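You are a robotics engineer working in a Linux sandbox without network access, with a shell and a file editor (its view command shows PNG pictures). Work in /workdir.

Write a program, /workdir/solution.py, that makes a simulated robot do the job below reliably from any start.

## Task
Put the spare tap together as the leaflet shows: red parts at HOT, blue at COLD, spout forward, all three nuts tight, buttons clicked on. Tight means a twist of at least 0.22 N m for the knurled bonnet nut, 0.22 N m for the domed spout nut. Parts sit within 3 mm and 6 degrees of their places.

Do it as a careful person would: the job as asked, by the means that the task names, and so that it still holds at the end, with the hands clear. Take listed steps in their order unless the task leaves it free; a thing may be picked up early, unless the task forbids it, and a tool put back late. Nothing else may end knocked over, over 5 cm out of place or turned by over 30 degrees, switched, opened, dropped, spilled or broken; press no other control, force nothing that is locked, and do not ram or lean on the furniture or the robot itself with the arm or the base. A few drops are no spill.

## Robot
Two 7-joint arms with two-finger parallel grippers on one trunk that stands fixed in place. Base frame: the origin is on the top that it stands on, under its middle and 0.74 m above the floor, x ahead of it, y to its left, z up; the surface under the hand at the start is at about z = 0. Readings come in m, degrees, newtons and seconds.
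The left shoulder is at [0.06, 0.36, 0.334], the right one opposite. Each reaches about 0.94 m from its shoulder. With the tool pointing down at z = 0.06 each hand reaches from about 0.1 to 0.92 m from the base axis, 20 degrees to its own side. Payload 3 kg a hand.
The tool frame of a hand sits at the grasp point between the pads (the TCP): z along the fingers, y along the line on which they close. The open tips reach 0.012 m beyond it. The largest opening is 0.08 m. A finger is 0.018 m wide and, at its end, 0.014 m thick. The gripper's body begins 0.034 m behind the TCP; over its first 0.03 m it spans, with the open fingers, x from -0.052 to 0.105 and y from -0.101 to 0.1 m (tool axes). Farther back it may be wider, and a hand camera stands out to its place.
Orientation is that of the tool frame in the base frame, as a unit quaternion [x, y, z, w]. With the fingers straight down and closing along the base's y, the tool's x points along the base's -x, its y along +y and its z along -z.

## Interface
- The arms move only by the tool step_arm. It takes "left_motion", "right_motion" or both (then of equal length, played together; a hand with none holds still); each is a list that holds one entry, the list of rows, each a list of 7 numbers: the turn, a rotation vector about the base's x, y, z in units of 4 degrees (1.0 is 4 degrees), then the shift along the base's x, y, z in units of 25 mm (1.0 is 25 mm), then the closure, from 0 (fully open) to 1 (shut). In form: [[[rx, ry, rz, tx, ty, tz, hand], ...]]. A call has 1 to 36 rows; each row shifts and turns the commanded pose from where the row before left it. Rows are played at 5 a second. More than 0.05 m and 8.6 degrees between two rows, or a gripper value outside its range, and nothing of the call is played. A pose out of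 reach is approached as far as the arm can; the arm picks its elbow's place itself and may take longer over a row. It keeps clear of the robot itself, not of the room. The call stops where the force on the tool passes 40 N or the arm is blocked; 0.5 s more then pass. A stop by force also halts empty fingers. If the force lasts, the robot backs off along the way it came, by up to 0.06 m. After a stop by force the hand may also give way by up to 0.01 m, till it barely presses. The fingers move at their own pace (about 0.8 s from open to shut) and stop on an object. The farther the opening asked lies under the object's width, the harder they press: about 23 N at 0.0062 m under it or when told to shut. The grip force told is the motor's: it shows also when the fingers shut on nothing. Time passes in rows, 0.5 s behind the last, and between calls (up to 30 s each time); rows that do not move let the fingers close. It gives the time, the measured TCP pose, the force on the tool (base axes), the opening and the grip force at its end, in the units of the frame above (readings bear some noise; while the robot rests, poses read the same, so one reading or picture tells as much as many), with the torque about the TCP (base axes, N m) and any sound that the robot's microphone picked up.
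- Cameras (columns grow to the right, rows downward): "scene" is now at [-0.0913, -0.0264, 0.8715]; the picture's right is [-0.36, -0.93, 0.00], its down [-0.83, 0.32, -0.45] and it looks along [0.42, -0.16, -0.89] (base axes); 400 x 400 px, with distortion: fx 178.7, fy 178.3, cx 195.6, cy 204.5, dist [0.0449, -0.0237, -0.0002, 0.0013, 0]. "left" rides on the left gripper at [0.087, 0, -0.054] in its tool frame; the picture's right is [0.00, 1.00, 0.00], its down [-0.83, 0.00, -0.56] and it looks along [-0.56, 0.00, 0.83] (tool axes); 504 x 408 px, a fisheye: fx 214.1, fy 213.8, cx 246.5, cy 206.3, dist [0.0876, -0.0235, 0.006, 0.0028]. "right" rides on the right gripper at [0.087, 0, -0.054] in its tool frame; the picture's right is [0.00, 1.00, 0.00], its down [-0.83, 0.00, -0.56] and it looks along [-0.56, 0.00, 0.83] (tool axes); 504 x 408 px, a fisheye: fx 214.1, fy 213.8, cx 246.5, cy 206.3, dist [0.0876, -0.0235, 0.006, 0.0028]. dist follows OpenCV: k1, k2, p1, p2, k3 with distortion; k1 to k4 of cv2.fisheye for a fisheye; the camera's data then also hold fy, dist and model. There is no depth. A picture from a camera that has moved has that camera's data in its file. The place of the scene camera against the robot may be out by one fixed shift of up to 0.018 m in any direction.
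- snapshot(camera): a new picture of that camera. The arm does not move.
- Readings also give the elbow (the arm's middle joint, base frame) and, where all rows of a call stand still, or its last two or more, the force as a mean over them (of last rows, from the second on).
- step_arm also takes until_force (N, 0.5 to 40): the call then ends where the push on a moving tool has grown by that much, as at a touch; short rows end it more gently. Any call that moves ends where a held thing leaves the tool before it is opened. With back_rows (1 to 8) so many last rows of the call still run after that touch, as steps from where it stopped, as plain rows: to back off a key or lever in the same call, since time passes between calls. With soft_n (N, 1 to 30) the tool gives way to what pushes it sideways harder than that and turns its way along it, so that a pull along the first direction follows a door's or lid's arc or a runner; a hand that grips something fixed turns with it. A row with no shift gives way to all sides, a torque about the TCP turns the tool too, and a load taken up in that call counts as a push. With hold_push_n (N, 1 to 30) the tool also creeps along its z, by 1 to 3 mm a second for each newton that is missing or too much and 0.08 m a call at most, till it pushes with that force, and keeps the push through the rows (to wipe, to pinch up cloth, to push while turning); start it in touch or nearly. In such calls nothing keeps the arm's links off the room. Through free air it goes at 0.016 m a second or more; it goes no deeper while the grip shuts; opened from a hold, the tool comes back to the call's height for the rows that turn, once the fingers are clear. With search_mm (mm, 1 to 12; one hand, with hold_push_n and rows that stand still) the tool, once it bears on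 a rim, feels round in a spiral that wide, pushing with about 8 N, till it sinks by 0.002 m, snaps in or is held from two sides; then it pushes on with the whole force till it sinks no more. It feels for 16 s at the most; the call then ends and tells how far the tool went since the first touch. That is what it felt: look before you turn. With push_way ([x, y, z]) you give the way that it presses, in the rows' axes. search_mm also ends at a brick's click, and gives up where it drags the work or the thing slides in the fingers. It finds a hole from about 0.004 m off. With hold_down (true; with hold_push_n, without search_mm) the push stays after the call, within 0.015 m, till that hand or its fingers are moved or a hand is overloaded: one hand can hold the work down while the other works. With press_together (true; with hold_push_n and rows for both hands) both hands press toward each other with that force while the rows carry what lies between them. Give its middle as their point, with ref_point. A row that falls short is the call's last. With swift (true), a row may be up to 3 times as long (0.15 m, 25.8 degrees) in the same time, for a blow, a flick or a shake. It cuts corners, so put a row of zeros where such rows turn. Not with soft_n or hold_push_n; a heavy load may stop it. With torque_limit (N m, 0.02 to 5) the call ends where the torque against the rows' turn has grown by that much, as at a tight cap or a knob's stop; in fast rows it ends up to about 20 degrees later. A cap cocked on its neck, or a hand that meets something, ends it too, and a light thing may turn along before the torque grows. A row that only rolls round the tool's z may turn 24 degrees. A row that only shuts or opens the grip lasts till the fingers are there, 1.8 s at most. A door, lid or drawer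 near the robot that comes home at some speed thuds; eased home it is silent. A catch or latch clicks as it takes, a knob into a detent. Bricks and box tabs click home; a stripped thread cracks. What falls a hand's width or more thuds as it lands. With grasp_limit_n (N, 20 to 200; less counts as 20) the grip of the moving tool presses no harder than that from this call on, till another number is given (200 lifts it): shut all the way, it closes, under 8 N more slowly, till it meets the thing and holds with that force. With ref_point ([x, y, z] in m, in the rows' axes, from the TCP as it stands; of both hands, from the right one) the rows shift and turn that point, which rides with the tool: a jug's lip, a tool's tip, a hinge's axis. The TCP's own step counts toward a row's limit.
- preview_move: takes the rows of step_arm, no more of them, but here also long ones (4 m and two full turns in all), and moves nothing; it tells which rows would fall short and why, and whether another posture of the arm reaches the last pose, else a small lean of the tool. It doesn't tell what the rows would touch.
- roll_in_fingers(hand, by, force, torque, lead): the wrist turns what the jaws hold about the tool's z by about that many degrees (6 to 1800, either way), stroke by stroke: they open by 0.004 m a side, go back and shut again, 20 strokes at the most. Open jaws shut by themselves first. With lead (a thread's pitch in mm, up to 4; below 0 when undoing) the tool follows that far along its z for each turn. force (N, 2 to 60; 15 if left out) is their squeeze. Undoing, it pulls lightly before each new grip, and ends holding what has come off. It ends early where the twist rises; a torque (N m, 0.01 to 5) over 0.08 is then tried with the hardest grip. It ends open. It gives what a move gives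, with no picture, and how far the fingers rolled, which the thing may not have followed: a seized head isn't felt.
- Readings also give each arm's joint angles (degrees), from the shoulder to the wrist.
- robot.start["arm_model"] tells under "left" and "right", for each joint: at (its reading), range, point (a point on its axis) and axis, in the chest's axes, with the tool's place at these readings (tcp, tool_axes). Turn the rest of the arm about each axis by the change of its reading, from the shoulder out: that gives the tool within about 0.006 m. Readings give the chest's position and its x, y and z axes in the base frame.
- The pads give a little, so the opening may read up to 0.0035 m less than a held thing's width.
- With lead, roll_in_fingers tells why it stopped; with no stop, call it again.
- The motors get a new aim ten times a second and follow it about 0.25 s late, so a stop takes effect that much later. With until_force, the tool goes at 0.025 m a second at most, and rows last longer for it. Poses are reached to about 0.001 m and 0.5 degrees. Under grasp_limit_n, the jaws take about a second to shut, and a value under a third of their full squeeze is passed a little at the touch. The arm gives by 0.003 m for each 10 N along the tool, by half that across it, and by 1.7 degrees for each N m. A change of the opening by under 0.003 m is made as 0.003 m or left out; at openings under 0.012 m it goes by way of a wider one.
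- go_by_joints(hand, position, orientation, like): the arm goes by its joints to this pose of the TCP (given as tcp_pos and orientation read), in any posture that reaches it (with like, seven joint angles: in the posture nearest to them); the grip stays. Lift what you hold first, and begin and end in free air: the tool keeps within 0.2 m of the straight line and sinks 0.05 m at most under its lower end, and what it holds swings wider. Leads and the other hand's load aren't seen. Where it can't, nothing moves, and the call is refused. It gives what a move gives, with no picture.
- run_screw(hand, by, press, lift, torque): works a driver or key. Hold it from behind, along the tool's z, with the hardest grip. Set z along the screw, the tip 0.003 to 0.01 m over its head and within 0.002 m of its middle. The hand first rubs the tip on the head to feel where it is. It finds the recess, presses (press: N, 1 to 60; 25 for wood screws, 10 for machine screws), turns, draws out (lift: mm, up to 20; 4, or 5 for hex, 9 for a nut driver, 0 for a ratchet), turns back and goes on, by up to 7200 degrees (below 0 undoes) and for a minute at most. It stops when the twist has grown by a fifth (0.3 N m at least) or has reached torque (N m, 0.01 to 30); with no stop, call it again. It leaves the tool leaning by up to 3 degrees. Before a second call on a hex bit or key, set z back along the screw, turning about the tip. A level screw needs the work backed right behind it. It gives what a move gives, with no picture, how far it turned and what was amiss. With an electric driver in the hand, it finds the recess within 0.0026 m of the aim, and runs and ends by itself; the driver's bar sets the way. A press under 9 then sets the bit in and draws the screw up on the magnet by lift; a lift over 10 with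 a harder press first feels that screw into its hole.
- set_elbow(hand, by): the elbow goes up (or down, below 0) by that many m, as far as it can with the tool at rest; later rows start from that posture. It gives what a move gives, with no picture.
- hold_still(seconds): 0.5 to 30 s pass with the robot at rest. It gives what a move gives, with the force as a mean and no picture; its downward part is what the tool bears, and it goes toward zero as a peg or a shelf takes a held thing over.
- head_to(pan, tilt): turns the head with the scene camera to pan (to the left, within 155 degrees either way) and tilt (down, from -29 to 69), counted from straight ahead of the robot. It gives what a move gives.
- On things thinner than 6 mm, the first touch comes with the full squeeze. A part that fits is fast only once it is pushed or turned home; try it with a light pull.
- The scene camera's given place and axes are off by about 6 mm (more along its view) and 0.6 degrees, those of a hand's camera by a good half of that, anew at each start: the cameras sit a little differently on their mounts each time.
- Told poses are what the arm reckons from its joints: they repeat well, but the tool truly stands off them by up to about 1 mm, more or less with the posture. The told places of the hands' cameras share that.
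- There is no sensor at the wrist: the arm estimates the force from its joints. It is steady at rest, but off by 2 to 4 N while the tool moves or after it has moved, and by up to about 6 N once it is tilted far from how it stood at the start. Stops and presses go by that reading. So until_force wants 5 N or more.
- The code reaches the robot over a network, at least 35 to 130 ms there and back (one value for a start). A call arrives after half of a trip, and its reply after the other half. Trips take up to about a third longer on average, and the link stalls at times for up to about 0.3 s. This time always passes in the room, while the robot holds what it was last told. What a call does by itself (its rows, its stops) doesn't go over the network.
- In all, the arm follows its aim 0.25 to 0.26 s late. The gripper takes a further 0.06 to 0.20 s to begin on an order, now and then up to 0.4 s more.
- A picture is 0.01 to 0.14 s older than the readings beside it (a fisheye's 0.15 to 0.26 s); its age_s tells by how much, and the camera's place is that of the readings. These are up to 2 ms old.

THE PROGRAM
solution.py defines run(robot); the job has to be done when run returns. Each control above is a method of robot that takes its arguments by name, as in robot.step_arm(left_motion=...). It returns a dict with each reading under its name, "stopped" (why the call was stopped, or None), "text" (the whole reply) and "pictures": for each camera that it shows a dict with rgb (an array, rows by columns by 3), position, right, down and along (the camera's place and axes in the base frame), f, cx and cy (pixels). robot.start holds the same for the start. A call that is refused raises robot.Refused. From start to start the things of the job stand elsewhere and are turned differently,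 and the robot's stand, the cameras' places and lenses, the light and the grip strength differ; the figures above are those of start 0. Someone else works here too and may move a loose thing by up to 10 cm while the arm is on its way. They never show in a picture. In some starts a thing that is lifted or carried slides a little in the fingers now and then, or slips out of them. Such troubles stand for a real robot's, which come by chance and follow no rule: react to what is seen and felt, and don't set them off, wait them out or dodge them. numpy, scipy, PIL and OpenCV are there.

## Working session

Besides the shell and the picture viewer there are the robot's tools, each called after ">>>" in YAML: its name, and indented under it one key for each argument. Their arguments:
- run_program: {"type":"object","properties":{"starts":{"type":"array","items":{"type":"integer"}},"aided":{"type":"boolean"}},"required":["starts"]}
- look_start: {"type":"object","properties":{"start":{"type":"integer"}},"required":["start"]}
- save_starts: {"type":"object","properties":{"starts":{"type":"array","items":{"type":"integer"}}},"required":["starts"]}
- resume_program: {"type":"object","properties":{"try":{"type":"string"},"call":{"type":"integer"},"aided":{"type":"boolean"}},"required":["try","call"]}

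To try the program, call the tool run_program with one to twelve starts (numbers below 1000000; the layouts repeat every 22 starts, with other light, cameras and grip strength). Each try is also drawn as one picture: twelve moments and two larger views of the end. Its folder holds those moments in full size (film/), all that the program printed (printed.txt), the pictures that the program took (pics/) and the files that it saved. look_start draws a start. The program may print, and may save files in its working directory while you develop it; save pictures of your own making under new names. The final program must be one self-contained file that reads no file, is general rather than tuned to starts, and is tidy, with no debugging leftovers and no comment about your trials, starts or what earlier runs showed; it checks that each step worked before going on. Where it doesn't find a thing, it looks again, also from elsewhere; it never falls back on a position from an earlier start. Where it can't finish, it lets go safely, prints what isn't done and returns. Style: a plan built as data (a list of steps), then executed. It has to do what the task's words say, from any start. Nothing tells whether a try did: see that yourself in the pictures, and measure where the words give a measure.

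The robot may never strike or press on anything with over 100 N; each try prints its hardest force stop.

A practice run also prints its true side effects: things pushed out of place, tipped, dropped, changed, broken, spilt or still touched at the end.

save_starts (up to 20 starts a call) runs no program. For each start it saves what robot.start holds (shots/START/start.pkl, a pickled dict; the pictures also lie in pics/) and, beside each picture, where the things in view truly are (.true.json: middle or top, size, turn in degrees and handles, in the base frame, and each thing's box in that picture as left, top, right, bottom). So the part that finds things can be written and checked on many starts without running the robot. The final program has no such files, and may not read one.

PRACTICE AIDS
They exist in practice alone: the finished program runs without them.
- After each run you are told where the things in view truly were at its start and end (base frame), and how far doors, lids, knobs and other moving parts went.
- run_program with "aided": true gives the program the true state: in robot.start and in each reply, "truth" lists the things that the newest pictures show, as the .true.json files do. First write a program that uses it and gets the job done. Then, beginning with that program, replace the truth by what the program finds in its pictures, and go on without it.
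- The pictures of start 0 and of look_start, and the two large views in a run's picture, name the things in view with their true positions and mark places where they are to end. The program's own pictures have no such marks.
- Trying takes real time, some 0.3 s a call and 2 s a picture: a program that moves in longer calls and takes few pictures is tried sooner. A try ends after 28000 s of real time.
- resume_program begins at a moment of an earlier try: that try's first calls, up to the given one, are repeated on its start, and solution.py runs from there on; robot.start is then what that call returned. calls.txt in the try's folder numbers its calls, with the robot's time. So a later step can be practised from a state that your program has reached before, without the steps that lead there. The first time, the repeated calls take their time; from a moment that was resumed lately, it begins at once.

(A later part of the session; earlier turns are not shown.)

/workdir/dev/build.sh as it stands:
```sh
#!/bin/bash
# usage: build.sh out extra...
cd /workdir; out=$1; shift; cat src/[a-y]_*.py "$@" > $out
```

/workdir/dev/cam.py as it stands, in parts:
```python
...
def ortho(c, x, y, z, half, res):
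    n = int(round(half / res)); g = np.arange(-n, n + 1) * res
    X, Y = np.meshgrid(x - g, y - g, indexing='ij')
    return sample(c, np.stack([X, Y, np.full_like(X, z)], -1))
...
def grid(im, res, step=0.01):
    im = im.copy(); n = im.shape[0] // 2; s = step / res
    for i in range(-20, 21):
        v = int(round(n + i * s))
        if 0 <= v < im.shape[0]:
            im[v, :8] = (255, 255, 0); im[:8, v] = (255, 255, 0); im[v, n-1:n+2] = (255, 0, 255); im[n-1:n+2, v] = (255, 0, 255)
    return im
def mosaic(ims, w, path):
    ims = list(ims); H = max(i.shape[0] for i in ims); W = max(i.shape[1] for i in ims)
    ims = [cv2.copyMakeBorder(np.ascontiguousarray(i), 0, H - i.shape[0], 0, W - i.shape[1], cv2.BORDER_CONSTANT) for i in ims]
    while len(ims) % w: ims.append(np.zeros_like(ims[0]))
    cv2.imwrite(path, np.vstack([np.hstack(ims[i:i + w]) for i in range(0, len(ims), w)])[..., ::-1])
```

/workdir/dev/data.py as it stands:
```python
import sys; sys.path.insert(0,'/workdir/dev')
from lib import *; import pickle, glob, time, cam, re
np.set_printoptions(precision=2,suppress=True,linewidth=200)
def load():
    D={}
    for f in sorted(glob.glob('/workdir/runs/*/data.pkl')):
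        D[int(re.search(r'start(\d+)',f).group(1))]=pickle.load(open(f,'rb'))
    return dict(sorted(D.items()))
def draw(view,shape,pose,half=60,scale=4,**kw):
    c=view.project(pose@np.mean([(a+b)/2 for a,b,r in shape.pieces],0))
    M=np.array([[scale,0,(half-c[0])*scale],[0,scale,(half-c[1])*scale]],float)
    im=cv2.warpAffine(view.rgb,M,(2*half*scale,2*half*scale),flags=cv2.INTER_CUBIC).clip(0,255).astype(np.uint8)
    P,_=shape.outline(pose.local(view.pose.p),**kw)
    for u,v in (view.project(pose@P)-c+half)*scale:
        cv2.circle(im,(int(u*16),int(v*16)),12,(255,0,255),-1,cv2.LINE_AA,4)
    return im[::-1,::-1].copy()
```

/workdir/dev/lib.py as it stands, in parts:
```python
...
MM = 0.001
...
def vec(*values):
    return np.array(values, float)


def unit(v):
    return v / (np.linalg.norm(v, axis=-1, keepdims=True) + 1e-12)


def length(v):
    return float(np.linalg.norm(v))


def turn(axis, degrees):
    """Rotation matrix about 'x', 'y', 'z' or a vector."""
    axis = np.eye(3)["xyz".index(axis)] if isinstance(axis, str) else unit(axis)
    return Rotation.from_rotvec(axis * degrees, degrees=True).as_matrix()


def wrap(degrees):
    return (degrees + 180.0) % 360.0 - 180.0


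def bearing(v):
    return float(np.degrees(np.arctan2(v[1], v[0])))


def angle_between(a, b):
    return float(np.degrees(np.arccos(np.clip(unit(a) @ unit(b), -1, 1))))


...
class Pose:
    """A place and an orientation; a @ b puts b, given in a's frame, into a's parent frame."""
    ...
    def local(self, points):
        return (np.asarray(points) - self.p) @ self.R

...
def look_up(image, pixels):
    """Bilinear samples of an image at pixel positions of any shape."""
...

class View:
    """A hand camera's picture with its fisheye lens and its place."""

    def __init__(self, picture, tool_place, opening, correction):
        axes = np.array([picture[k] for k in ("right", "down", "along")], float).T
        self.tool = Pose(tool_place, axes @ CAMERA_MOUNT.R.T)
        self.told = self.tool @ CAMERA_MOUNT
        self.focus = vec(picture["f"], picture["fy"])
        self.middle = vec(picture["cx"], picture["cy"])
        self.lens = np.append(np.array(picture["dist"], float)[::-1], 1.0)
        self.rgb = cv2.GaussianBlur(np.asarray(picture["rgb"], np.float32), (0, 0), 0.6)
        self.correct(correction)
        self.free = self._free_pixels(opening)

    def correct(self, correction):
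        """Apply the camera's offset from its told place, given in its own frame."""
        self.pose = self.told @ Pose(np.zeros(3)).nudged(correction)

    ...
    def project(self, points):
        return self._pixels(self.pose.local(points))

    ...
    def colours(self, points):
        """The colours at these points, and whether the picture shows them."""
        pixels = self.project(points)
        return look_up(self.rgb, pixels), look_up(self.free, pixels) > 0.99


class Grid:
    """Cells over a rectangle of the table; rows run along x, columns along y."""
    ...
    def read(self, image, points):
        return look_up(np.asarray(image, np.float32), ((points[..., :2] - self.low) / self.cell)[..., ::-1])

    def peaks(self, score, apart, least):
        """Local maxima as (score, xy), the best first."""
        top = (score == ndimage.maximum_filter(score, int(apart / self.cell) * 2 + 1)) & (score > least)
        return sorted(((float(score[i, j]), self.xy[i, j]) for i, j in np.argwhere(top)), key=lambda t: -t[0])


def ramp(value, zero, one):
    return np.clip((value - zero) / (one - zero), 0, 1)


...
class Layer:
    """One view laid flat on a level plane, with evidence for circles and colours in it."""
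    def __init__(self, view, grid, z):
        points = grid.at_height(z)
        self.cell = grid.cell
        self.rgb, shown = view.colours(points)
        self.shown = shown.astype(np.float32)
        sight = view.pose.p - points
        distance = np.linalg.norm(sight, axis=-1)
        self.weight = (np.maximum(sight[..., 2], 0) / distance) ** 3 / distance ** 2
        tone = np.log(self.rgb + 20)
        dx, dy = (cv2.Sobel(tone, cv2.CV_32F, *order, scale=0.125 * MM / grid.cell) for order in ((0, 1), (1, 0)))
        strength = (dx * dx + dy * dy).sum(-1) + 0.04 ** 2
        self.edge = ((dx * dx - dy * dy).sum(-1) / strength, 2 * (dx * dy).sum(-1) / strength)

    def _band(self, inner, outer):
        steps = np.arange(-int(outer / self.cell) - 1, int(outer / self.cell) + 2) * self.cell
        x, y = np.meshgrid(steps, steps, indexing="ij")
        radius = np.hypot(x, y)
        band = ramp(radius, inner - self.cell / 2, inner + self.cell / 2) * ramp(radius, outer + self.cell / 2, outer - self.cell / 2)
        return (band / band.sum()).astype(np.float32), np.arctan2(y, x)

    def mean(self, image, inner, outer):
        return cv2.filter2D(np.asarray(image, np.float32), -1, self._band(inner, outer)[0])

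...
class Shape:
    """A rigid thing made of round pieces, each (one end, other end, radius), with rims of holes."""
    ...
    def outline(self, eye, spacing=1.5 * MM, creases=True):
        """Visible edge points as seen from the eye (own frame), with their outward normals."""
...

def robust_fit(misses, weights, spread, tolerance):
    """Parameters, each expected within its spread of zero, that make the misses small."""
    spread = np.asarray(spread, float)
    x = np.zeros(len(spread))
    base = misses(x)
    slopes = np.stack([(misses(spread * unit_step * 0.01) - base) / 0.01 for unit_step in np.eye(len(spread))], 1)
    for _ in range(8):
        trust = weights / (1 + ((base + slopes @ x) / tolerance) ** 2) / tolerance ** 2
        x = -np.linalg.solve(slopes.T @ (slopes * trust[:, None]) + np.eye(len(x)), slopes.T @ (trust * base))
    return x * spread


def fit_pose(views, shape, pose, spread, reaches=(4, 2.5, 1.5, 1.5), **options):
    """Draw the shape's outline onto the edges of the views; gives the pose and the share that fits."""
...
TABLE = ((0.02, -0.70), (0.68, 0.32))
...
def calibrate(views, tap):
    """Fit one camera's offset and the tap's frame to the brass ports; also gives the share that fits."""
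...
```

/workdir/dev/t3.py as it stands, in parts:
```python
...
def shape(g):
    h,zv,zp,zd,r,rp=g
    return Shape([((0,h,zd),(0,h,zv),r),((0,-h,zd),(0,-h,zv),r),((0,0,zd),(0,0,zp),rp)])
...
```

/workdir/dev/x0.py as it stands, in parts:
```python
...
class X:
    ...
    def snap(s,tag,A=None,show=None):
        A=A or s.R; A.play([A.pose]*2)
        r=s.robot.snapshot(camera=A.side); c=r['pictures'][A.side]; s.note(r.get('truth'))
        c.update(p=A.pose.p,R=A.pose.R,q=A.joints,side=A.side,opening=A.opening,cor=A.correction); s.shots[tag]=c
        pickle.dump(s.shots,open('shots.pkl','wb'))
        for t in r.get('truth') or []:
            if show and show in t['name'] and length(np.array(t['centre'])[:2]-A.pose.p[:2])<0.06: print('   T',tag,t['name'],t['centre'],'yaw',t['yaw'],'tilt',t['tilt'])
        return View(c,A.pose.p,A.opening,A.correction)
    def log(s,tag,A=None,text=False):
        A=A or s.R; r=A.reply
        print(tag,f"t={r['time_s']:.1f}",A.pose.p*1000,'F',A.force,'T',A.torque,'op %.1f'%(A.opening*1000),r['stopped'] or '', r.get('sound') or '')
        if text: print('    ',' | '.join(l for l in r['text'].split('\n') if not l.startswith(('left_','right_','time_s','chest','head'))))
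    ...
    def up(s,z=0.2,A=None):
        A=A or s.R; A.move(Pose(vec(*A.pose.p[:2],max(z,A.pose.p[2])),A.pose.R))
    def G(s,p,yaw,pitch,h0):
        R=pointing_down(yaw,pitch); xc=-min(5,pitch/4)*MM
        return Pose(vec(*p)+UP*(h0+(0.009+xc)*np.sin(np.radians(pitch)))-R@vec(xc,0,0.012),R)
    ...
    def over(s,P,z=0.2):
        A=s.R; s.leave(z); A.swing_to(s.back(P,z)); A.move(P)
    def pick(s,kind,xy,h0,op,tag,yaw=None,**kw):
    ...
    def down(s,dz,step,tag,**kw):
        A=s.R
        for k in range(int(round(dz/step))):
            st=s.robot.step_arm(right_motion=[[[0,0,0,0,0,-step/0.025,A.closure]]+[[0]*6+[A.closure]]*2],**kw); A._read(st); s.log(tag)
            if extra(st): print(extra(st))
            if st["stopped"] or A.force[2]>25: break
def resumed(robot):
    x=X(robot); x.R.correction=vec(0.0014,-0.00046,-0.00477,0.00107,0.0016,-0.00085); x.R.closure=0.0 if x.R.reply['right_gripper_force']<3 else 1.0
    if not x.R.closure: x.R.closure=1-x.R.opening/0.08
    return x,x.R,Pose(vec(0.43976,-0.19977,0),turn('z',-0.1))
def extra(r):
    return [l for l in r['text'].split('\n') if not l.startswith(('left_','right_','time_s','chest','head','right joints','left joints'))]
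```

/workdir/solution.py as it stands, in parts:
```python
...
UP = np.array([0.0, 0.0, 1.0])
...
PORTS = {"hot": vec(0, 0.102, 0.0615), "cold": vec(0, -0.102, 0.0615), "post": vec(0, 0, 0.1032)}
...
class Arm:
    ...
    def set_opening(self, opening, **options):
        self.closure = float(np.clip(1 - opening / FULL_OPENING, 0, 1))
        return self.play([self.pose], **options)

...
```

View /workdir/pics/a.png

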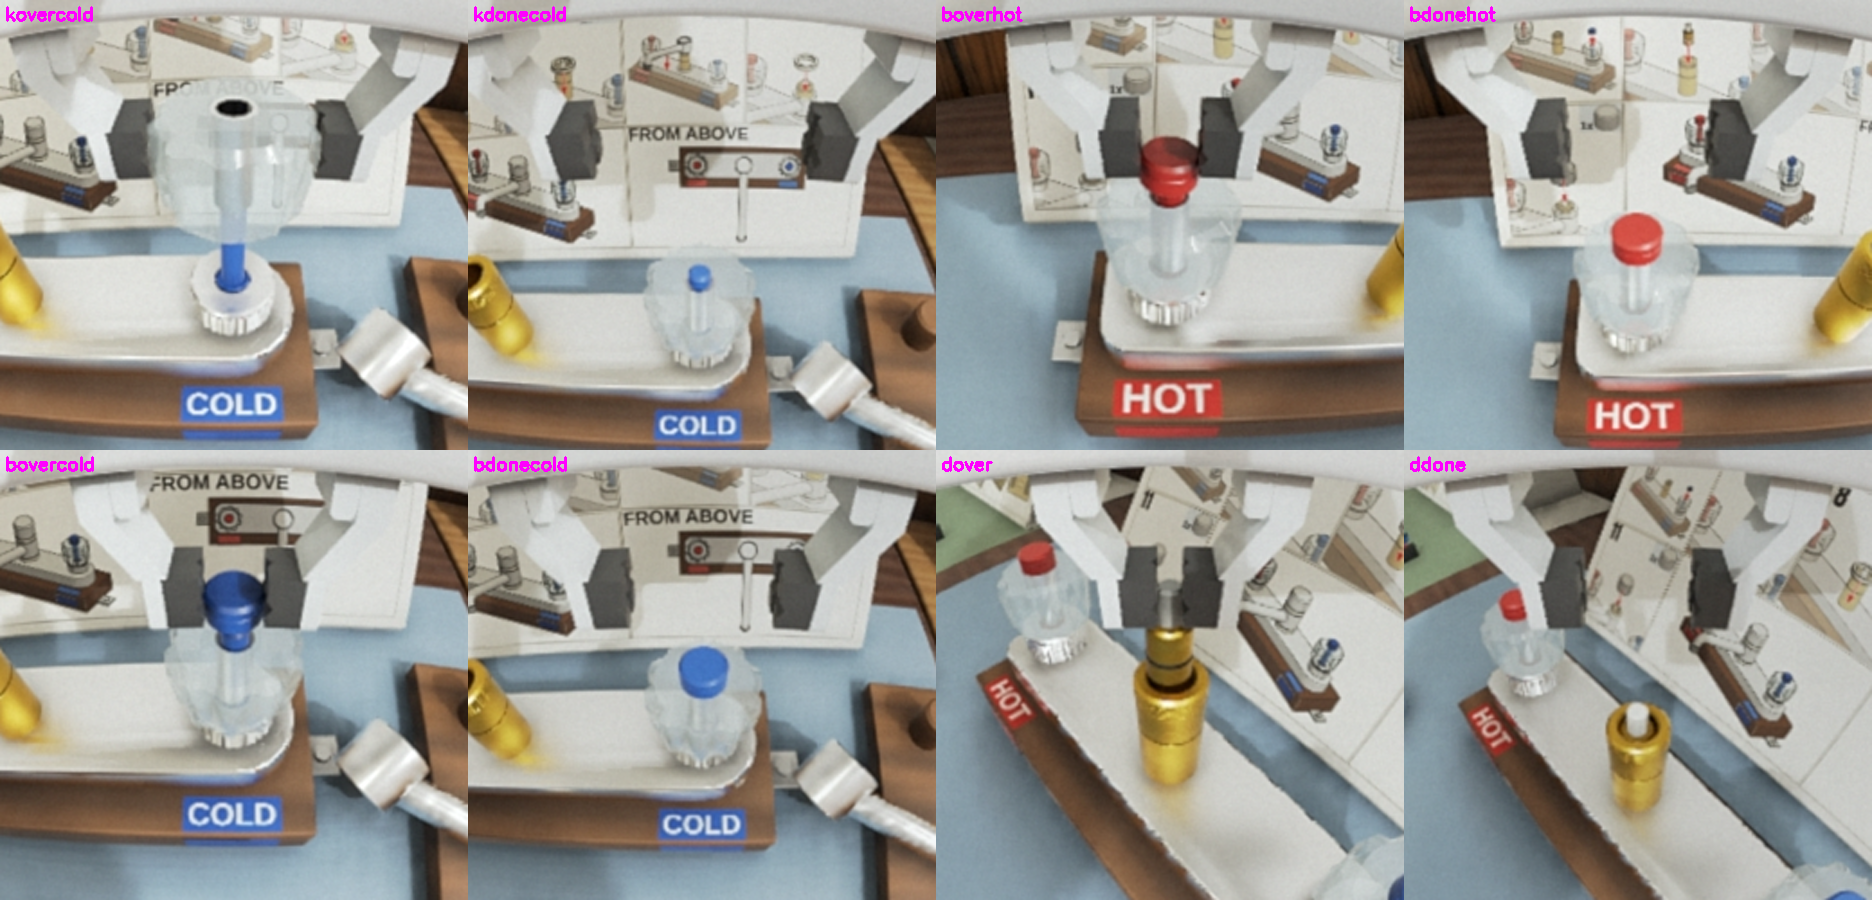

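```bash
cd /workdir && sed -i "s/'left joints'))\]/'left joints','stops so'))]/" dev/x0.py && cat > dev/x1.py <<'E'
def run(robot):
    x,R,tap=resumed(robot)
    x.pick('ring',(0.255,-0.283),0.001,0.052,'ring')
    p=tap@PORTS['post']
    x.over(x.G(p+UP*0.012,50,*x.g)); x.snap('rover',show='ring'); x.log('over')
    x.down(0.027,0.003,'ins'); x.snap('rin',show='ring')
    R.set_opening(0.05); x.log('open',text=True); x.up(0.17); x.snap('rdone',show='ring')
E
./dev/build.sh solution.py dev/x0.py dev/x1.py
cat > dev/t6.py <<'E'
from data import *
D=load()
ims=[]
for s,d in D.items():
    t=[t for t in d['truth'] if t['name']=='swivel spout'][0]; r=[t for t in d['truth'] if t['name']=='spout rest'][0]; print(s,t,r['centre'],r['yaw'])
    sh=[c for c in d['shots'] if c['tag']=='spout']
    ims.append(cam.ortho(sh[0],*t['centre'][:2],0.025,0.13,0.0005))
cam.mosaic(ims,3,'pics/a.png')
E
python dev/t6.py
```

```text
1 {'name': 'swivel spout', 'centre': [0.379, -0.444, 0.025], 'size': [0.038, 0.198, 0.072], 'yaw': -31.0, 'tilt': 61, 'foot_top_z': [-0.023, 0.074]} [0.382, -0.442, 0.023] -94.0
3 {'name': 'swivel spout', 'centre': [0.32, -0.458, 0.033], 'size': [0.038, 0.198, 0.072], 'yaw': 43.0, 'tilt': 17, 'foot_top_z': [-0.03, 0.097]} [0.273, -0.414, 0.023] -89.0
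4 {'name': 'swivel spout', 'centre': [0.318, -0.424, 0.045], 'size': [0.038, 0.198, 0.072], 'yaw': -114.0, 'tilt': 5, 'foot_top_z': [0.0, 0.09]} [0.334, -0.389, 0.023] -81.0
7 {'name': 'swivel spout', 'centre': [0.253, -0.364, 0.03], 'size': [0.038, 0.198, 0.072], 'yaw': 48.0, 'tilt': 5, 'foot_top_z': [-0.014, 0.075]} [0.317, -0.444, 0.023] -90.0
8 {'name': 'swivel spout', 'centre': [0.346, -0.378, 0.025], 'size': [0.038, 0.198, 0.072], 'yaw': -152.0, 'tilt': 61, 'foot_top_z': [-0.023, 0.074]} [0.353, -0.395, 0.023] -90.0
10 {'name': 'swivel spout', 'centre': [0.344, -0.345, 0.016], 'size': [0.038, 0.198, 0.072], 'yaw': -97.0, 'tilt': 108, 'foot_top_z': [-0.013, 0.045]} [0.347, -0.446, 0.023] -89.0
11 {'name': 'swivel spout', 'centre': [0.243, -0.549, 0.016], 'size': [0.038, 0.198, 0.072], 'yaw': 96.0, 'tilt': 168, 'foot_top_z': [-0.041, 0.072]} [0.317, -0.642, 0.023] -89.0
13 {'name': 'swivel spout', 'centre': [0.233, -0.406, 0.027], 'size': [0.038, 0.198, 0.072], 'yaw': -9.0, 'tilt': 13, 'foot_top_z': [-0.031, 0.084]} [0.288, -0.432, 0.023] -92.0
17 {'name': 'swivel spout', 'centre': [0.278, -0.357, 0.032], 'size': [0.038, 0.198, 0.072], 'yaw': -29.0, 'tilt': 18, 'foot_top_z': [-0.017, 0.081]} [0.303, -0.395, 0.023] -90.0
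```

>>> resume_program:
  try: "019_start1"
  call: 499
  aided: true

```text
start 1: the program ran to its end; ended at 818 s after 34 calls; force stops 2, the hardest at 44 N; side effects: none; picture: runs/020_start1/film.png
truly, at the start (base frame, m): rubber valve seat middle [0.314, -0.313, 0.006], turned 6.0 degrees; red cartridge middle [0.44, 0.117, 0.03], turned 144.0 degrees; acrylic knob middle [0.212, 0.067, 0.016], turned -176.0 degrees; rubber valve seat middle [0.228, -0.234, 0.006], turned -4.0 degrees; blue cartridge middle [0.309, -0.07, 0.03], turned 24.0 degrees; acrylic knob middle [0.424, 0.013, 0.016], turned 65.0 degrees; spray diverter middle [0.337, -0.209, 0.017], turned -21.0 degrees; nylon bearing ring middle [0.122, -0.071, 0.004], turned 136.0 degrees; nylon bearing ring middle [0.255, -0.283, 0.004], turned -2.0 degrees; swivel spout middle [0.379, -0.444, 0.025], turned -31.0 degrees; knurled bonnet nut middle [0.274, 0.067, 0.008], turned -108.0 degrees; red index button middle [0.36, -0.308, 0.005], turned -75.0 degrees; knurled bonnet nut middle [0.315, 0.167, 0.008], turned 53.0 degrees; blue index button middle [0.317, -0.256, 0.005], turned -40.0 degrees; domed spout nut middle [0.338, 0.003, 0.013], turned -110.0 degrees; tap leaflet middle [0.626, -0.21, 0.133], turned -89.0 degrees
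truly, at the end (base frame, m): acrylic knob middle [0.441, -0.098, 0.086], turned -175.0 degrees; acrylic knob middle [0.44, -0.302, 0.086], turned 126.0 degrees; spray diverter middle [0.439, -0.2, 0.097], turned 34.0 degrees; nylon bearing ring middle [0.122, -0.071, 0.004], turned 136.0 degrees; nylon bearing ring middle [0.44, -0.199, 0.054], turned 30.0 degrees; swivel spout middle [0.379, -0.444, 0.025], turned -31.0 degrees; knurled bonnet nut middle [0.44, -0.098, 0.06], turned 106.0 degrees; red index button middle [0.44, -0.098, 0.107], turned -136.0 degrees; knurled bonnet nut middle [0.44, -0.302, 0.06], turned 87.0 degrees; blue index button middle [0.44, -0.302, 0.107], turned -81.0 degrees; domed spout nut middle [0.338, 0.003, 0.013], turned -110.0 degrees; tap leaflet middle [0.626, -0.21, 0.133], turned -89.0 degrees; cartridge holder middle [0.25, -0.07, 0.007], turned -90.0 degrees; spout rest middle [0.382, -0.442, 0.023], turned -94.0 degrees; motor rotor middle [0.31, 0.757, 0.046], turned -90.0 degrees; shaft holder middle [0.31, 0.805, 0.01], turned -90.0 degrees
fit ring pitch 30 [ 0.15 -0.76] 0.64
at t=792.2 [ 255.8 -283.6   15.8] F [-1.  -1.6  1.2] T [ 0.22  0.12 -0.04] op 51.8  
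grip t=794.3 [ 255.8 -283.7   15.7] F [-0.9 -1.5  1.4] T [ 0.22  0.12 -0.03] op 36.5  
   T rover nylon bearing ring [0.44, -0.199, 0.12] yaw 27.0 tilt 0
over t=802.7 [ 440.7 -199.1  131.7] F [-1.5  1.1  0.2] T [-0.21  0.27  0.21] op 36.5  
ins t=804.0 [ 440.6 -198.3  128.8] F [-2.1  0.6  0.4] T [-0.12  0.06  0.24] op 36.5  
ins t=805.2 [ 440.9 -198.3  125.7] F [-1.3  1.6 -0.1] T [-0.35  0.27  0.04] op 36.5  
ins t=806.3 [ 440.8 -198.   122.6] F [ 0.2  1.1 -0.9] T [0.03 0.5  0.04] op 36.5  
ins t=807.5 [ 440.7 -197.9  119.8] F [-0.5  1.4 -1.5] T [-0.04  0.47  0.12] op 36.5  
ins t=808.7 [ 440.6 -198.6  117.7] F [-1.7 -0.4  3.6] T [-0.08  0.2   0.08] op 36.5  
ins t=809.8 [ 440.8 -198.7  113.3] F [-0.1  0.1 -0.3] T [ 0.04  0.28 -0.06] op 36.5  
ins t=811.0 [ 440.9 -198.9  110.6] F [-0.7  1.3  0.2] T [-0.17  0.27  0.05] op 36.5  
ins t=812.1 [ 440.7 -198.9  107.5] F [-0.8  0.8  1.2] T [-0.1   0.1   0.02] op 36.5  
ins t=813.3 [ 440.7 -199.   104.9] F [-0.6 -0.1  1.2] T [0.04 0.34 0.06] op 36.5  
   T rin nylon bearing ring [0.44, -0.199, 0.093] yaw 27.0 tilt 2
open t=815.4 [ 440.7 -199.   104.8] F [-0.7 -0.2  1.3] T [0.06 0.34 0.06] op 49.6  
     right joints allow a turn about the tool's z of: [180.0, -190.0] | stops so far: 2, the hardest at 44 N
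   T rdone nylon bearing ring [0.44, -0.199, 0.054] yaw 30.0 tilt 0
```

View /workdir/pics/a.png

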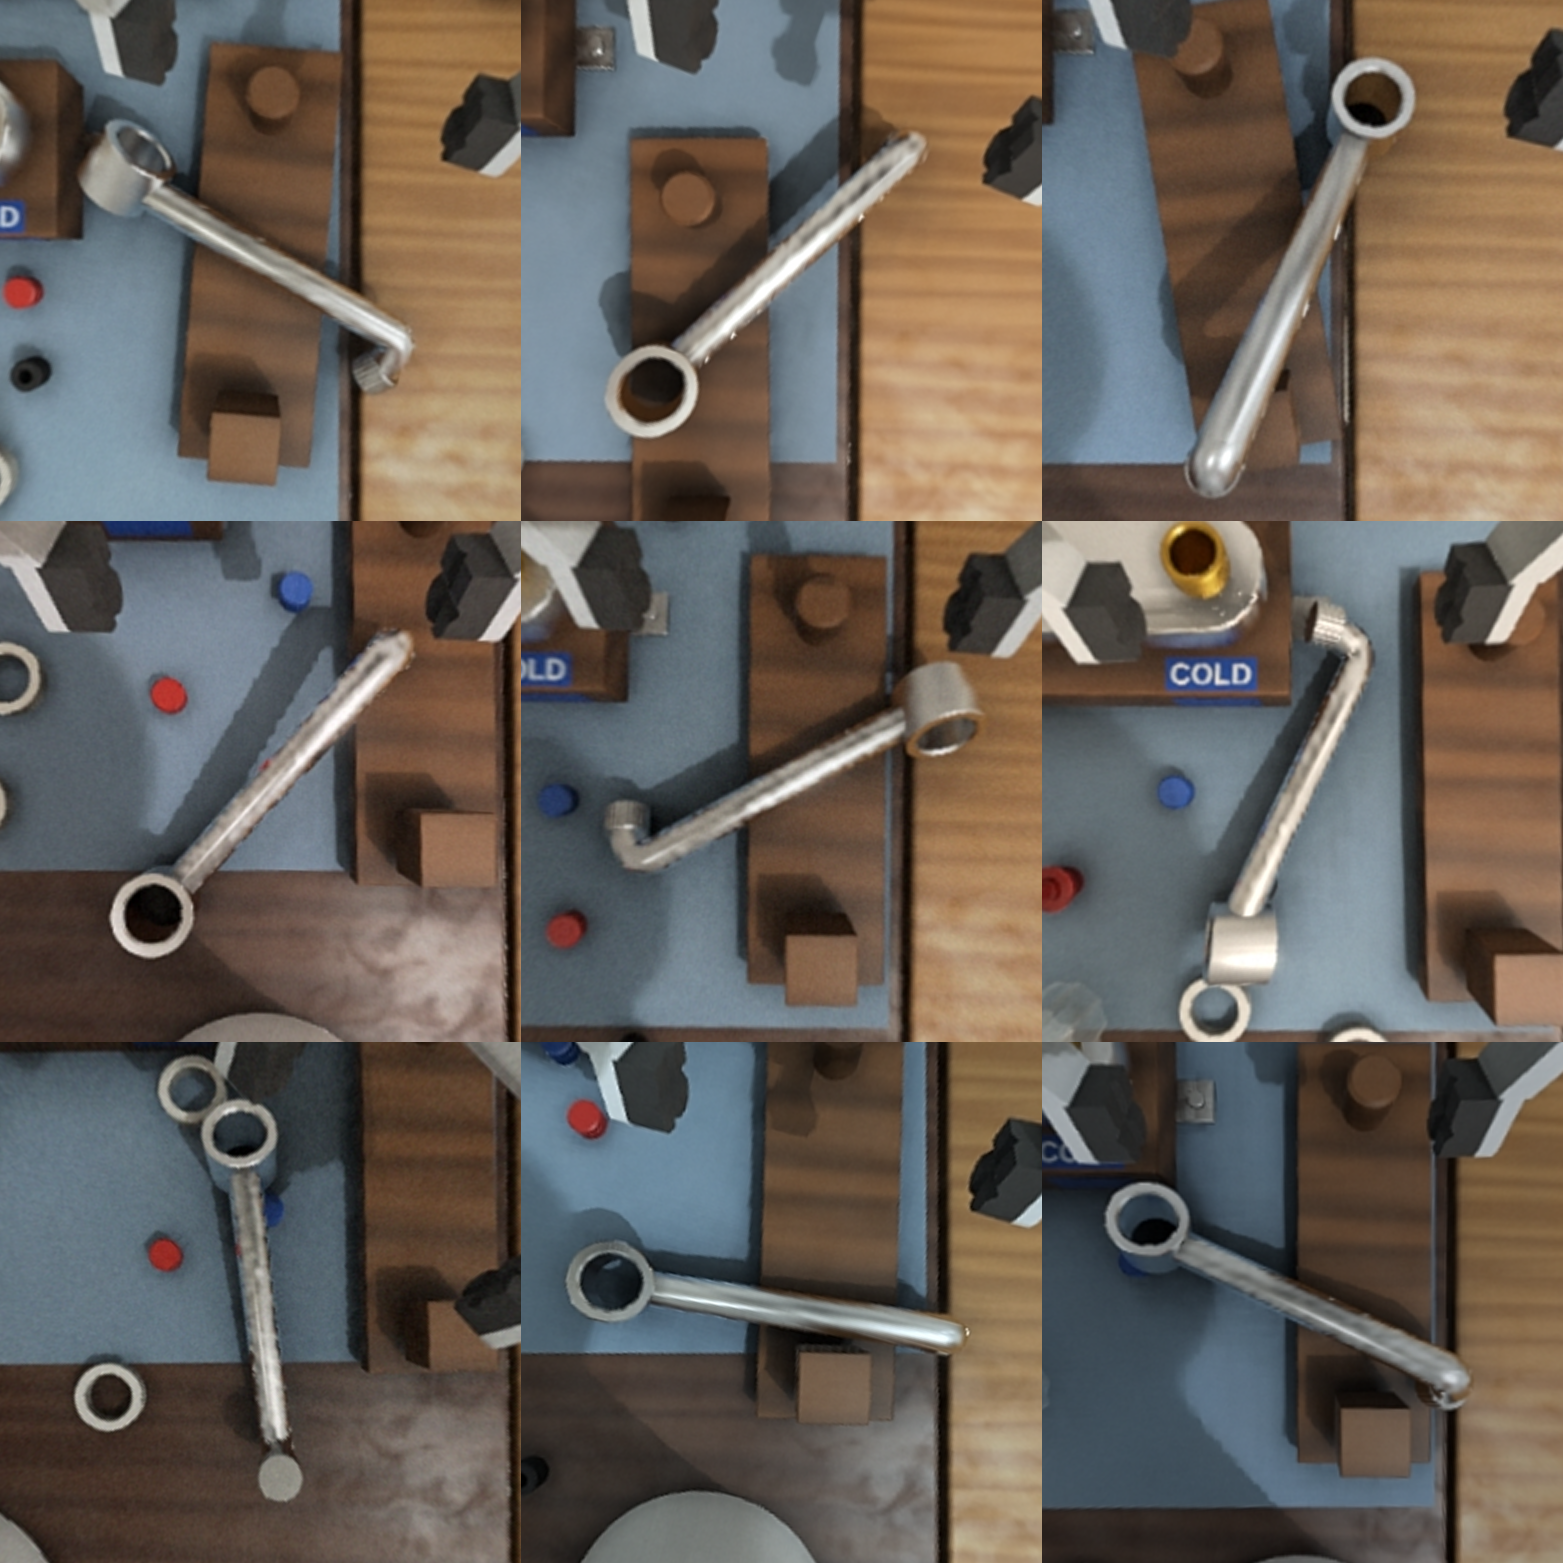

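```bash
cd /workdir
cat >> dev/data.py <<'E'
def scene(s,D=None):
    d=(D or load())[s]; f=f'/workdir/dev/cal{s}.pkl'
    import os
    if os.path.exists(f): C=pickle.load(open(f,'rb'))
    else:
        C={}
        for side in ('right','left'):
            V=[View(c,c['p'],0.08,np.zeros(6)) for c in d['shots'] if c['tag']=='calib' and c['side']==side]
            cor,tap,sh=calibrate(V,Pose(*d['tap'])); C[side]=(cor,tap.p,tap.R,sh)
        pickle.dump(C,open(f,'wb'))
    V=[]
    for c in d['shots']:
        v=View(c,c['p'],c['opening'],C[c['side']][0]); v.tag=c['tag']; v.side=c['side']; v.name=c.get('name'); v.centre=c.get('centre'); V.append(v)
    return V,Pose(*C['right'][1:3]),d['truth'],C
def flat(v,x,y,z,half,res):
    n=int(round(half/res)); g=np.arange(-n,n+1)*res; X,Y=np.meshgrid(x-g,y-g,indexing='ij')
    return v.colours(np.stack([X,Y,np.full_like(X,z)],-1))[0].clip(0,255).astype(np.uint8)
E
./dev/build.sh dev/lib.py; cat > dev/t6.py <<'E'
from data import *
D=load()
for s in D:
    V,tap,T,C=scene(s,D)
    print(s,[ (k,(c[1][:2]*1000).round(1),round(bearing(c[2][:,0]),2),round(c[3],2)) for k,c in C.items()])
V,tap,T,C=scene(10,D)
cam.mosaic([cam.grid(flat(v,0.344,-0.345,0.018,0.11,0.00025),0.00025) for v in V if v.tag=='spout'][:2],2,'pics/a.png')
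print([v.pose.p for v in V if v.tag=='spout'])
E
python dev/t6.py
```

```text
1 [('right', array([ 439.8, -199.8]), -0.04, 0.36), ('left', array([ 440.1, -199.4]), -0.13, 0.42)]
3 [('right', array([ 440.1, -200.2]), -0.68, 0.35), ('left', array([ 440.3, -200.7]), 0.0, 0.36)]
4 [('right', array([ 440.5, -149.6]), 0.79, 0.34), ('left', array([ 440. , -150.4]), -0.12, 0.37)]
7 [('right', array([ 438.6, -200.7]), -0.47, 0.34), ('left', array([ 438.9, -200.4]), -0.04, 0.42)]
8 [('right', array([ 440. , -150.3]), -0.44, 0.31), ('left', array([ 440.1, -149.9]), -0.34, 0.37)]
10 [('right', array([ 439.6, -200.2]), 0.01, 0.36), ('left', array([ 439.6, -200.4]), -0.56, 0.43)]
11 [('right', array([ 439.4, -399.7]), -0.23, 0.33), ('left', array([ 439.4, -400.2]), -0.95, 0.39)]
13 [('right', array([ 440., -200.]), -0.06, 0.39), ('left', array([ 439.4, -200. ]), -0.06, 0.28)]
17 [('right', array([ 389.7, -149.6]), -0.12, 0.37), ('left', array([ 389.6, -149. ]), 0.38, 0.34)]
[array([ 0.35, -0.35,  0.21]), array([ 0.38, -0.26,  0.21]), array([ 0.38, -0.44,  0.21]), array([ 0.45, -0.35,  0.21])]
```

View /workdir/pics/a.png

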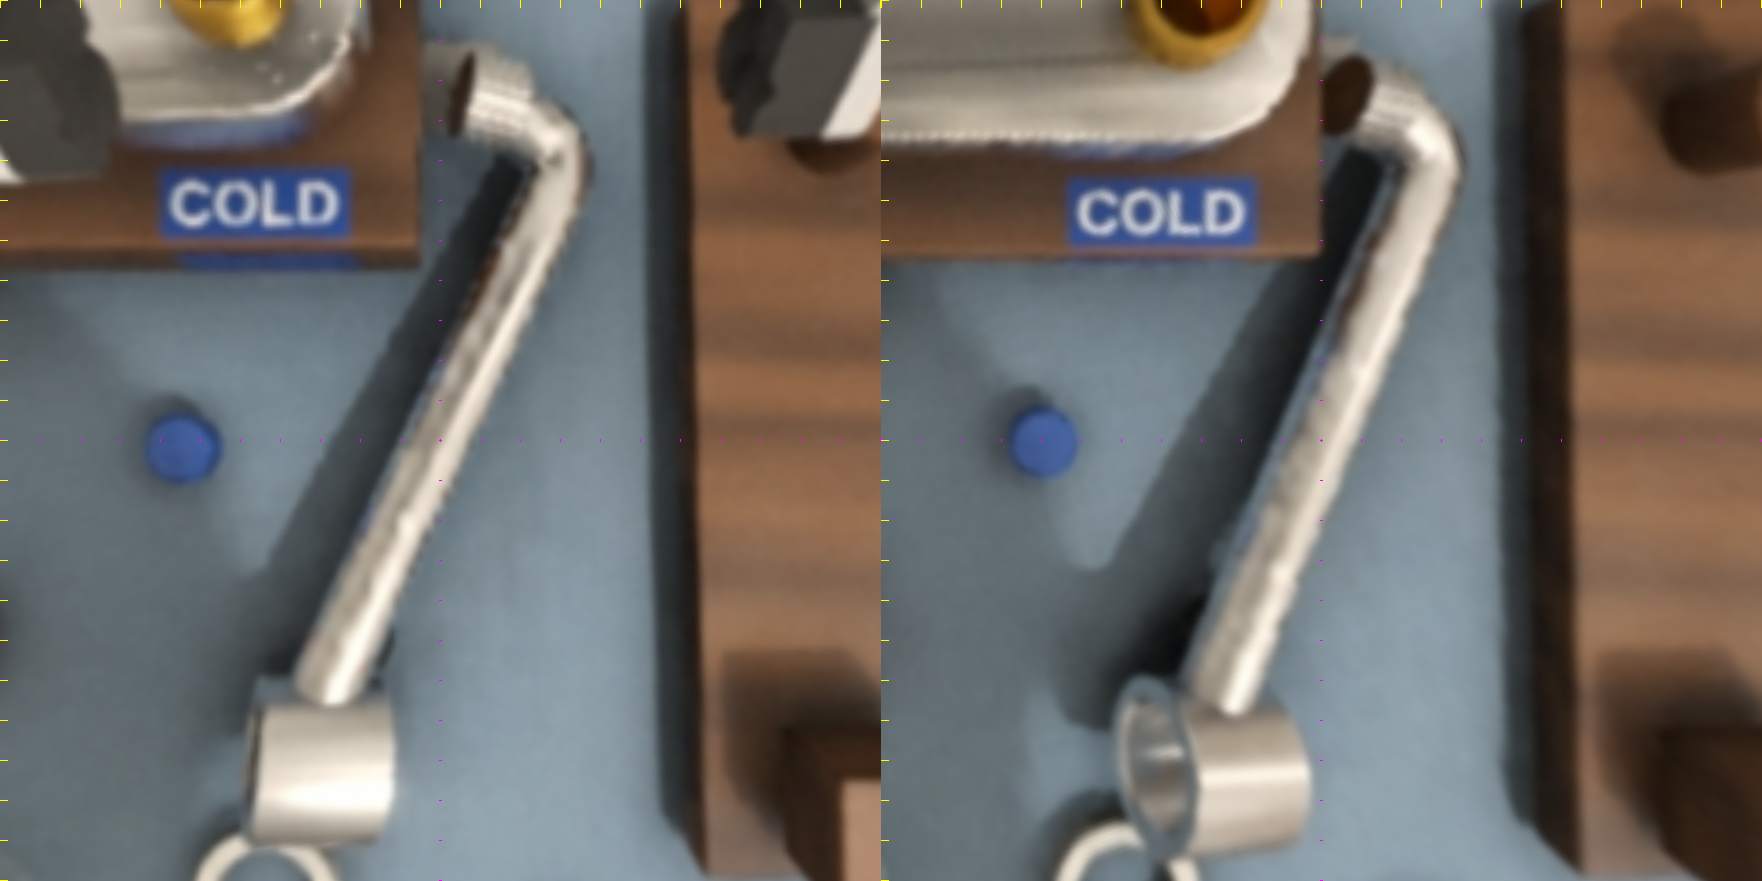

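```bash
cd /workdir && python - <<'E'
s=open('src/b_view.py').read()
s=s.replace('''        self.correct(correction)
        self.free =''','''        self.grain = cv2.GaussianBlur(np.dstack(edge_grain(self.rgb, 1.0)), (0, 0), 0.8)
        self.correct(correction)
        self.free =''')
s=s.replace('''class View:''','''def edge_grain(rgb, scale):
    """Edges of either polarity as cosine and sine of twice their normal's angle from the rows' direction."""
    tone = np.log(rgb + 20)
    dx, dy = (cv2.Sobel(tone, cv2.CV_32F, *order, scale=0.125 * scale) for order in ((0, 1), (1, 0)))
    strength = (dx * dx + dy * dy).sum(-1) + 0.04 ** 2
    return (dx * dx - dy * dy).sum(-1) / strength, 2 * (dx * dy).sum(-1) / strength


class View:''')
a=s.index("        tone = np.log(self.rgb + 20)"); b=s.index("    def _band")
s=s[:a]+"        self.edge = edge_grain(self.rgb, MM / grid.cell)\n\n"+s[b:]
open('src/b_view.py','w').write(s)
s=open('src/b_wfit.py').read()
s=s.replace('''def robust_fit(''','''def outline_scores(views, shape, pose, shifts, creases=True):
    """How well edges draw the shape's outline when the pose is moved by each of the shifts."""
    total, count = 0.0, 20.0
    for view in views:
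        points, outward = shape.outline(pose.local(view.pose.p), 2.5 * MM, creases)
        along = np.cross(outward, unit(points - pose.local(view.pose.p)))
        du, dv = unit(view.project(pose @ (points + 0.2 * MM * along)) - view.project(pose @ points)).T
        pixels = view.project(pose @ points + np.asarray(shifts)[:, None])
        shown, grain = look_up(view.free, pixels), look_up(view.grain, pixels)
        total = total + (shown * (grain[..., 0] * (du * du - dv * dv) - grain[..., 1] * 2 * du * dv)).sum(1)
        count = count + shown.sum(1)
    return total / count


def robust_fit(''')
open('src/b_wfit.py','w').write(s)
E
cat > src/e_spout.py <<'E'
# ---------------------------------------------------------------- finding the spout

SPOUT = Shape([((0, 0, 0), (0, 0, 32), 19), ((16, 0, 16), (158, 0, 62), 8), ((156, 0, 64), (167, 0, 54), 8),
               ((166, 0, 57), (168, 0, 46), 8), ((168, 0, 46), (170, 0, 33), 9.5)],
              [((0, 0, z), r) for z in (0, 32) for r in (13, 19)])
TUBE_ROOT, TUBE_END = SPOUT.pieces[1][:2]
TUBE_WAY = unit(TUBE_END - TUBE_ROOT)


def nearest_views(views, point, count):
    """The views that show this point, the closest first."""
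    showing = [view for view in views if view.colours(np.array([point]))[1][0]]
    return sorted(showing, key=lambda view: length(view.pose.p - point))[:count]


def whiteness(rgb):
    return np.log(rgb.min(-1) + 20)


def stripes(views, grid, count):
    """Pale stripes as wide as the spout's tube, each as (middle, direction)."""
    best, headings = np.zeros(grid.shape), np.zeros(grid.shape)
    steps = np.arange(-0.056, 0.057, grid.cell)
    x, y = np.meshgrid(steps, steps, indexing="ij")
    for z in (0.015, 0.03, 0.045, 0.06):
        layers = [Layer(view, grid, z) for view in views]
        weights = sum(layer.weight * layer.shown for layer in layers) + 1e-6
        tone = (sum(whiteness(layer.rgb) * layer.weight * layer.shown for layer in layers) / weights).astype(np.float32)
        for heading in np.radians(np.arange(0, 180, 5)):
            along, across = x * np.cos(heading) + y * np.sin(heading), y * np.cos(heading) - x * np.sin(heading)

            def band(start, offset, half):
                kernel = (np.abs(along - start - 0.025) <= 0.025) * ramp(np.abs(across - offset), half + MM, half - MM)
                return cv2.filter2D(tone, -1, (kernel / kernel.sum()).astype(np.float32))
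            score = np.min([band(start, 0, 0.005) - band(start, side, 0.003)
                            for start in (-0.05, 0.0) for side in (-0.013, 0.013)], axis=0)
            headings, best = np.where(score > best, heading, headings), np.maximum(score, best)
    for _, xy in grid.peaks(best, 0.04, 0.05)[:count]:
        heading = headings[tuple(np.round((xy - grid.low) / grid.cell).astype(int))]
        yield vec(*xy, 0), vec(np.cos(heading), np.sin(heading), 0)


def tube_in_space(views, middle, way):
    """Two points on the axis of the tube whose stripe was seen here."""
    stations, aside, heights = np.linspace(-0.04, 0.04, 9), np.arange(-0.018, 0.019, 1.5 * MM), np.arange(0.006, 0.08, 3 * MM)
    s, l, z = np.meshgrid(stations, aside, heights, indexing="ij")
    points = middle + s[..., None] * way + l[..., None] * np.cross(UP, way) + z[..., None] * UP
    score = np.zeros(s.shape)
    for view in views:
        normal = unit(np.cross(way, points - view.pose.p))
        rgb, shown = view.colours(points + np.multiply.outer(vec(-10, 10, -5.5, -2, 2, 5.5) * MM, normal))
        tone = whiteness(rgb)
        score += shown.all(0) * np.clip(tone[2:].mean(0) - tone[:2].mean(0), -0.2, 0.8)
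    l0, z0, l1, z1 = np.indices(s.shape[1:] * 2).reshape(4, -1)
    total = sum(score[k, np.rint(l0 + (l1 - l0) * f).astype(int), np.rint(z0 + (z1 - z0) * f).astype(int)]
                for k, f in enumerate(np.linspace(0, 1, len(stations))))
    k = int(total.argmax())
    return points[0, l0[k], z0[k]], points[-1, l1[k], z1[k]]


def fit_spout(views, pose, reaches=(4, 2.5, 1.5, 1.5)):
    return fit_pose(views, SPOUT, pose, [0.005] * 3 + [0.15] * 3, reaches, creases=False)


def find_spout(views, grid):
    """The spout's pose in any attitude and the share of its outline that fits."""
    found = [(None, 0.0)]
    for middle, way in stripes(views, grid, 3):
        near = nearest_views(views, middle + 0.03 * UP, 5)
        if len(near) < 2:
            continue
        a, b = tube_in_space(near, middle, way)
        guesses = []
        for axis, roll in itertools.product((unit(b - a), unit(a - b)), range(0, 360, 15)):
            R = turn(axis, roll) @ Rotation.align_vectors([axis, UP], [TUBE_WAY, UP], [1e4, 1])[0].as_matrix()
            pose = Pose((a + b) / 2 - R @ (TUBE_ROOT + TUBE_END) / 2, R)
            shifts = np.outer(np.arange(-0.04, 0.041, 2 * MM), axis)
            scores = outline_scores(near, SPOUT, pose, shifts, creases=False)
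            guesses.append((scores.max(), pose + shifts[scores.argmax()]))
        guesses.sort(key=lambda guess: -guess[0])
        found += [fit_spout(near, pose) for _, pose in guesses[:4]]
    return max(found, key=lambda fit: fit[1])

E
./dev/build.sh dev/lib.py; cat > dev/t7.py <<'E'
from data import *
D=load(); ims=[]; out={}
for s in D:
    V,tap,T,C=scene(s,D); t=[t for t in T if t['name']=='swivel spout'][0]
    t0=time.time(); P,sh=find_spout([v for v in V if v.tag=='survey'],Grid(*TABLE,2*MM)); dt=time.time()-t0
    W=[v for v in V if v.tag=='spout']; P2,sh2=fit_spout(W,P)
    f=lambda P:f"{(P@vec(0.08,0,0.036)-t['centre'])*1000} yaw {wrap(bearing(P.R[:,0])-90-t['yaw']+180):.1f} tilt {angle_between(P.R[:,2],UP)-t['tilt']:.1f}"
    print(s,f"{dt:.1f}s {sh:.2f}",f(P),'|',f"{sh2:.2f}",f(P2)); out[s]=(P2.p,P2.R)
    ims.append(draw(W[0],SPOUT,P2,130,2,creases=False,spacing=3*MM))
cam.mosaic(ims,3,'pics/a.png'); pickle.dump(out,open('dev/spouts.pkl','wb'))
E
python dev/t7.py
```

```text
1 12.8s 0.27 [-0.26  0.93 -1.87] yaw -15.2 tilt 0.5 | 0.27 [-0.19  1.49 -2.4 ] yaw -14.8 tilt 2.2
3 12.9s 0.25 [-0.68  0.46  2.25] yaw 1.6 tilt -2.9 | 0.31 [-0.53  1.01  0.13] yaw 0.2 tilt -2.4
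4 13.2s 0.22 [ 0.92 -2.34 -0.03] yaw 3.6 tilt 8.6 | 0.29 [ 0.31 -0.97 -1.02] yaw 1.8 tilt 3.3
7 12.9s 0.27 [287.73 651.98 -25.92] yaw 135.0 tilt 154.6 | 0.00 [287.73 651.98 -25.92] yaw 135.0 tilt 154.6
8 13.2s 0.22 [192.14 703.49  -1.81] yaw 153.9 tilt -42.6 | 0.00 [192.14 703.49  -1.81] yaw 153.9 tilt -42.6
10 13.0s 0.32 [-1.4   2.36  0.94] yaw -179.8 tilt -2.2 | 0.27 [-1.75  2.42 -0.28] yaw -179.7 tilt -3.9
11 10.9s 0.24 [-197.88 -158.65  -11.12] yaw -169.6 tilt -65.6 | 0.18 [-199.53 -159.79  -13.15] yaw -169.9 tilt -65.1
13 13.1s 0.31 [ 1.26  1.7  -6.04] yaw 0.3 tilt 2.8 | 0.32 [ 0.85  0.88 -4.28] yaw -0.3 tilt 0.8
17 13.2s 0.25 [208.46 691.5   -4.2 ] yaw 12.7 tilt 80.2 | 0.00 [208.46 691.5   -4.2 ] yaw 12.7 tilt 80.2
```

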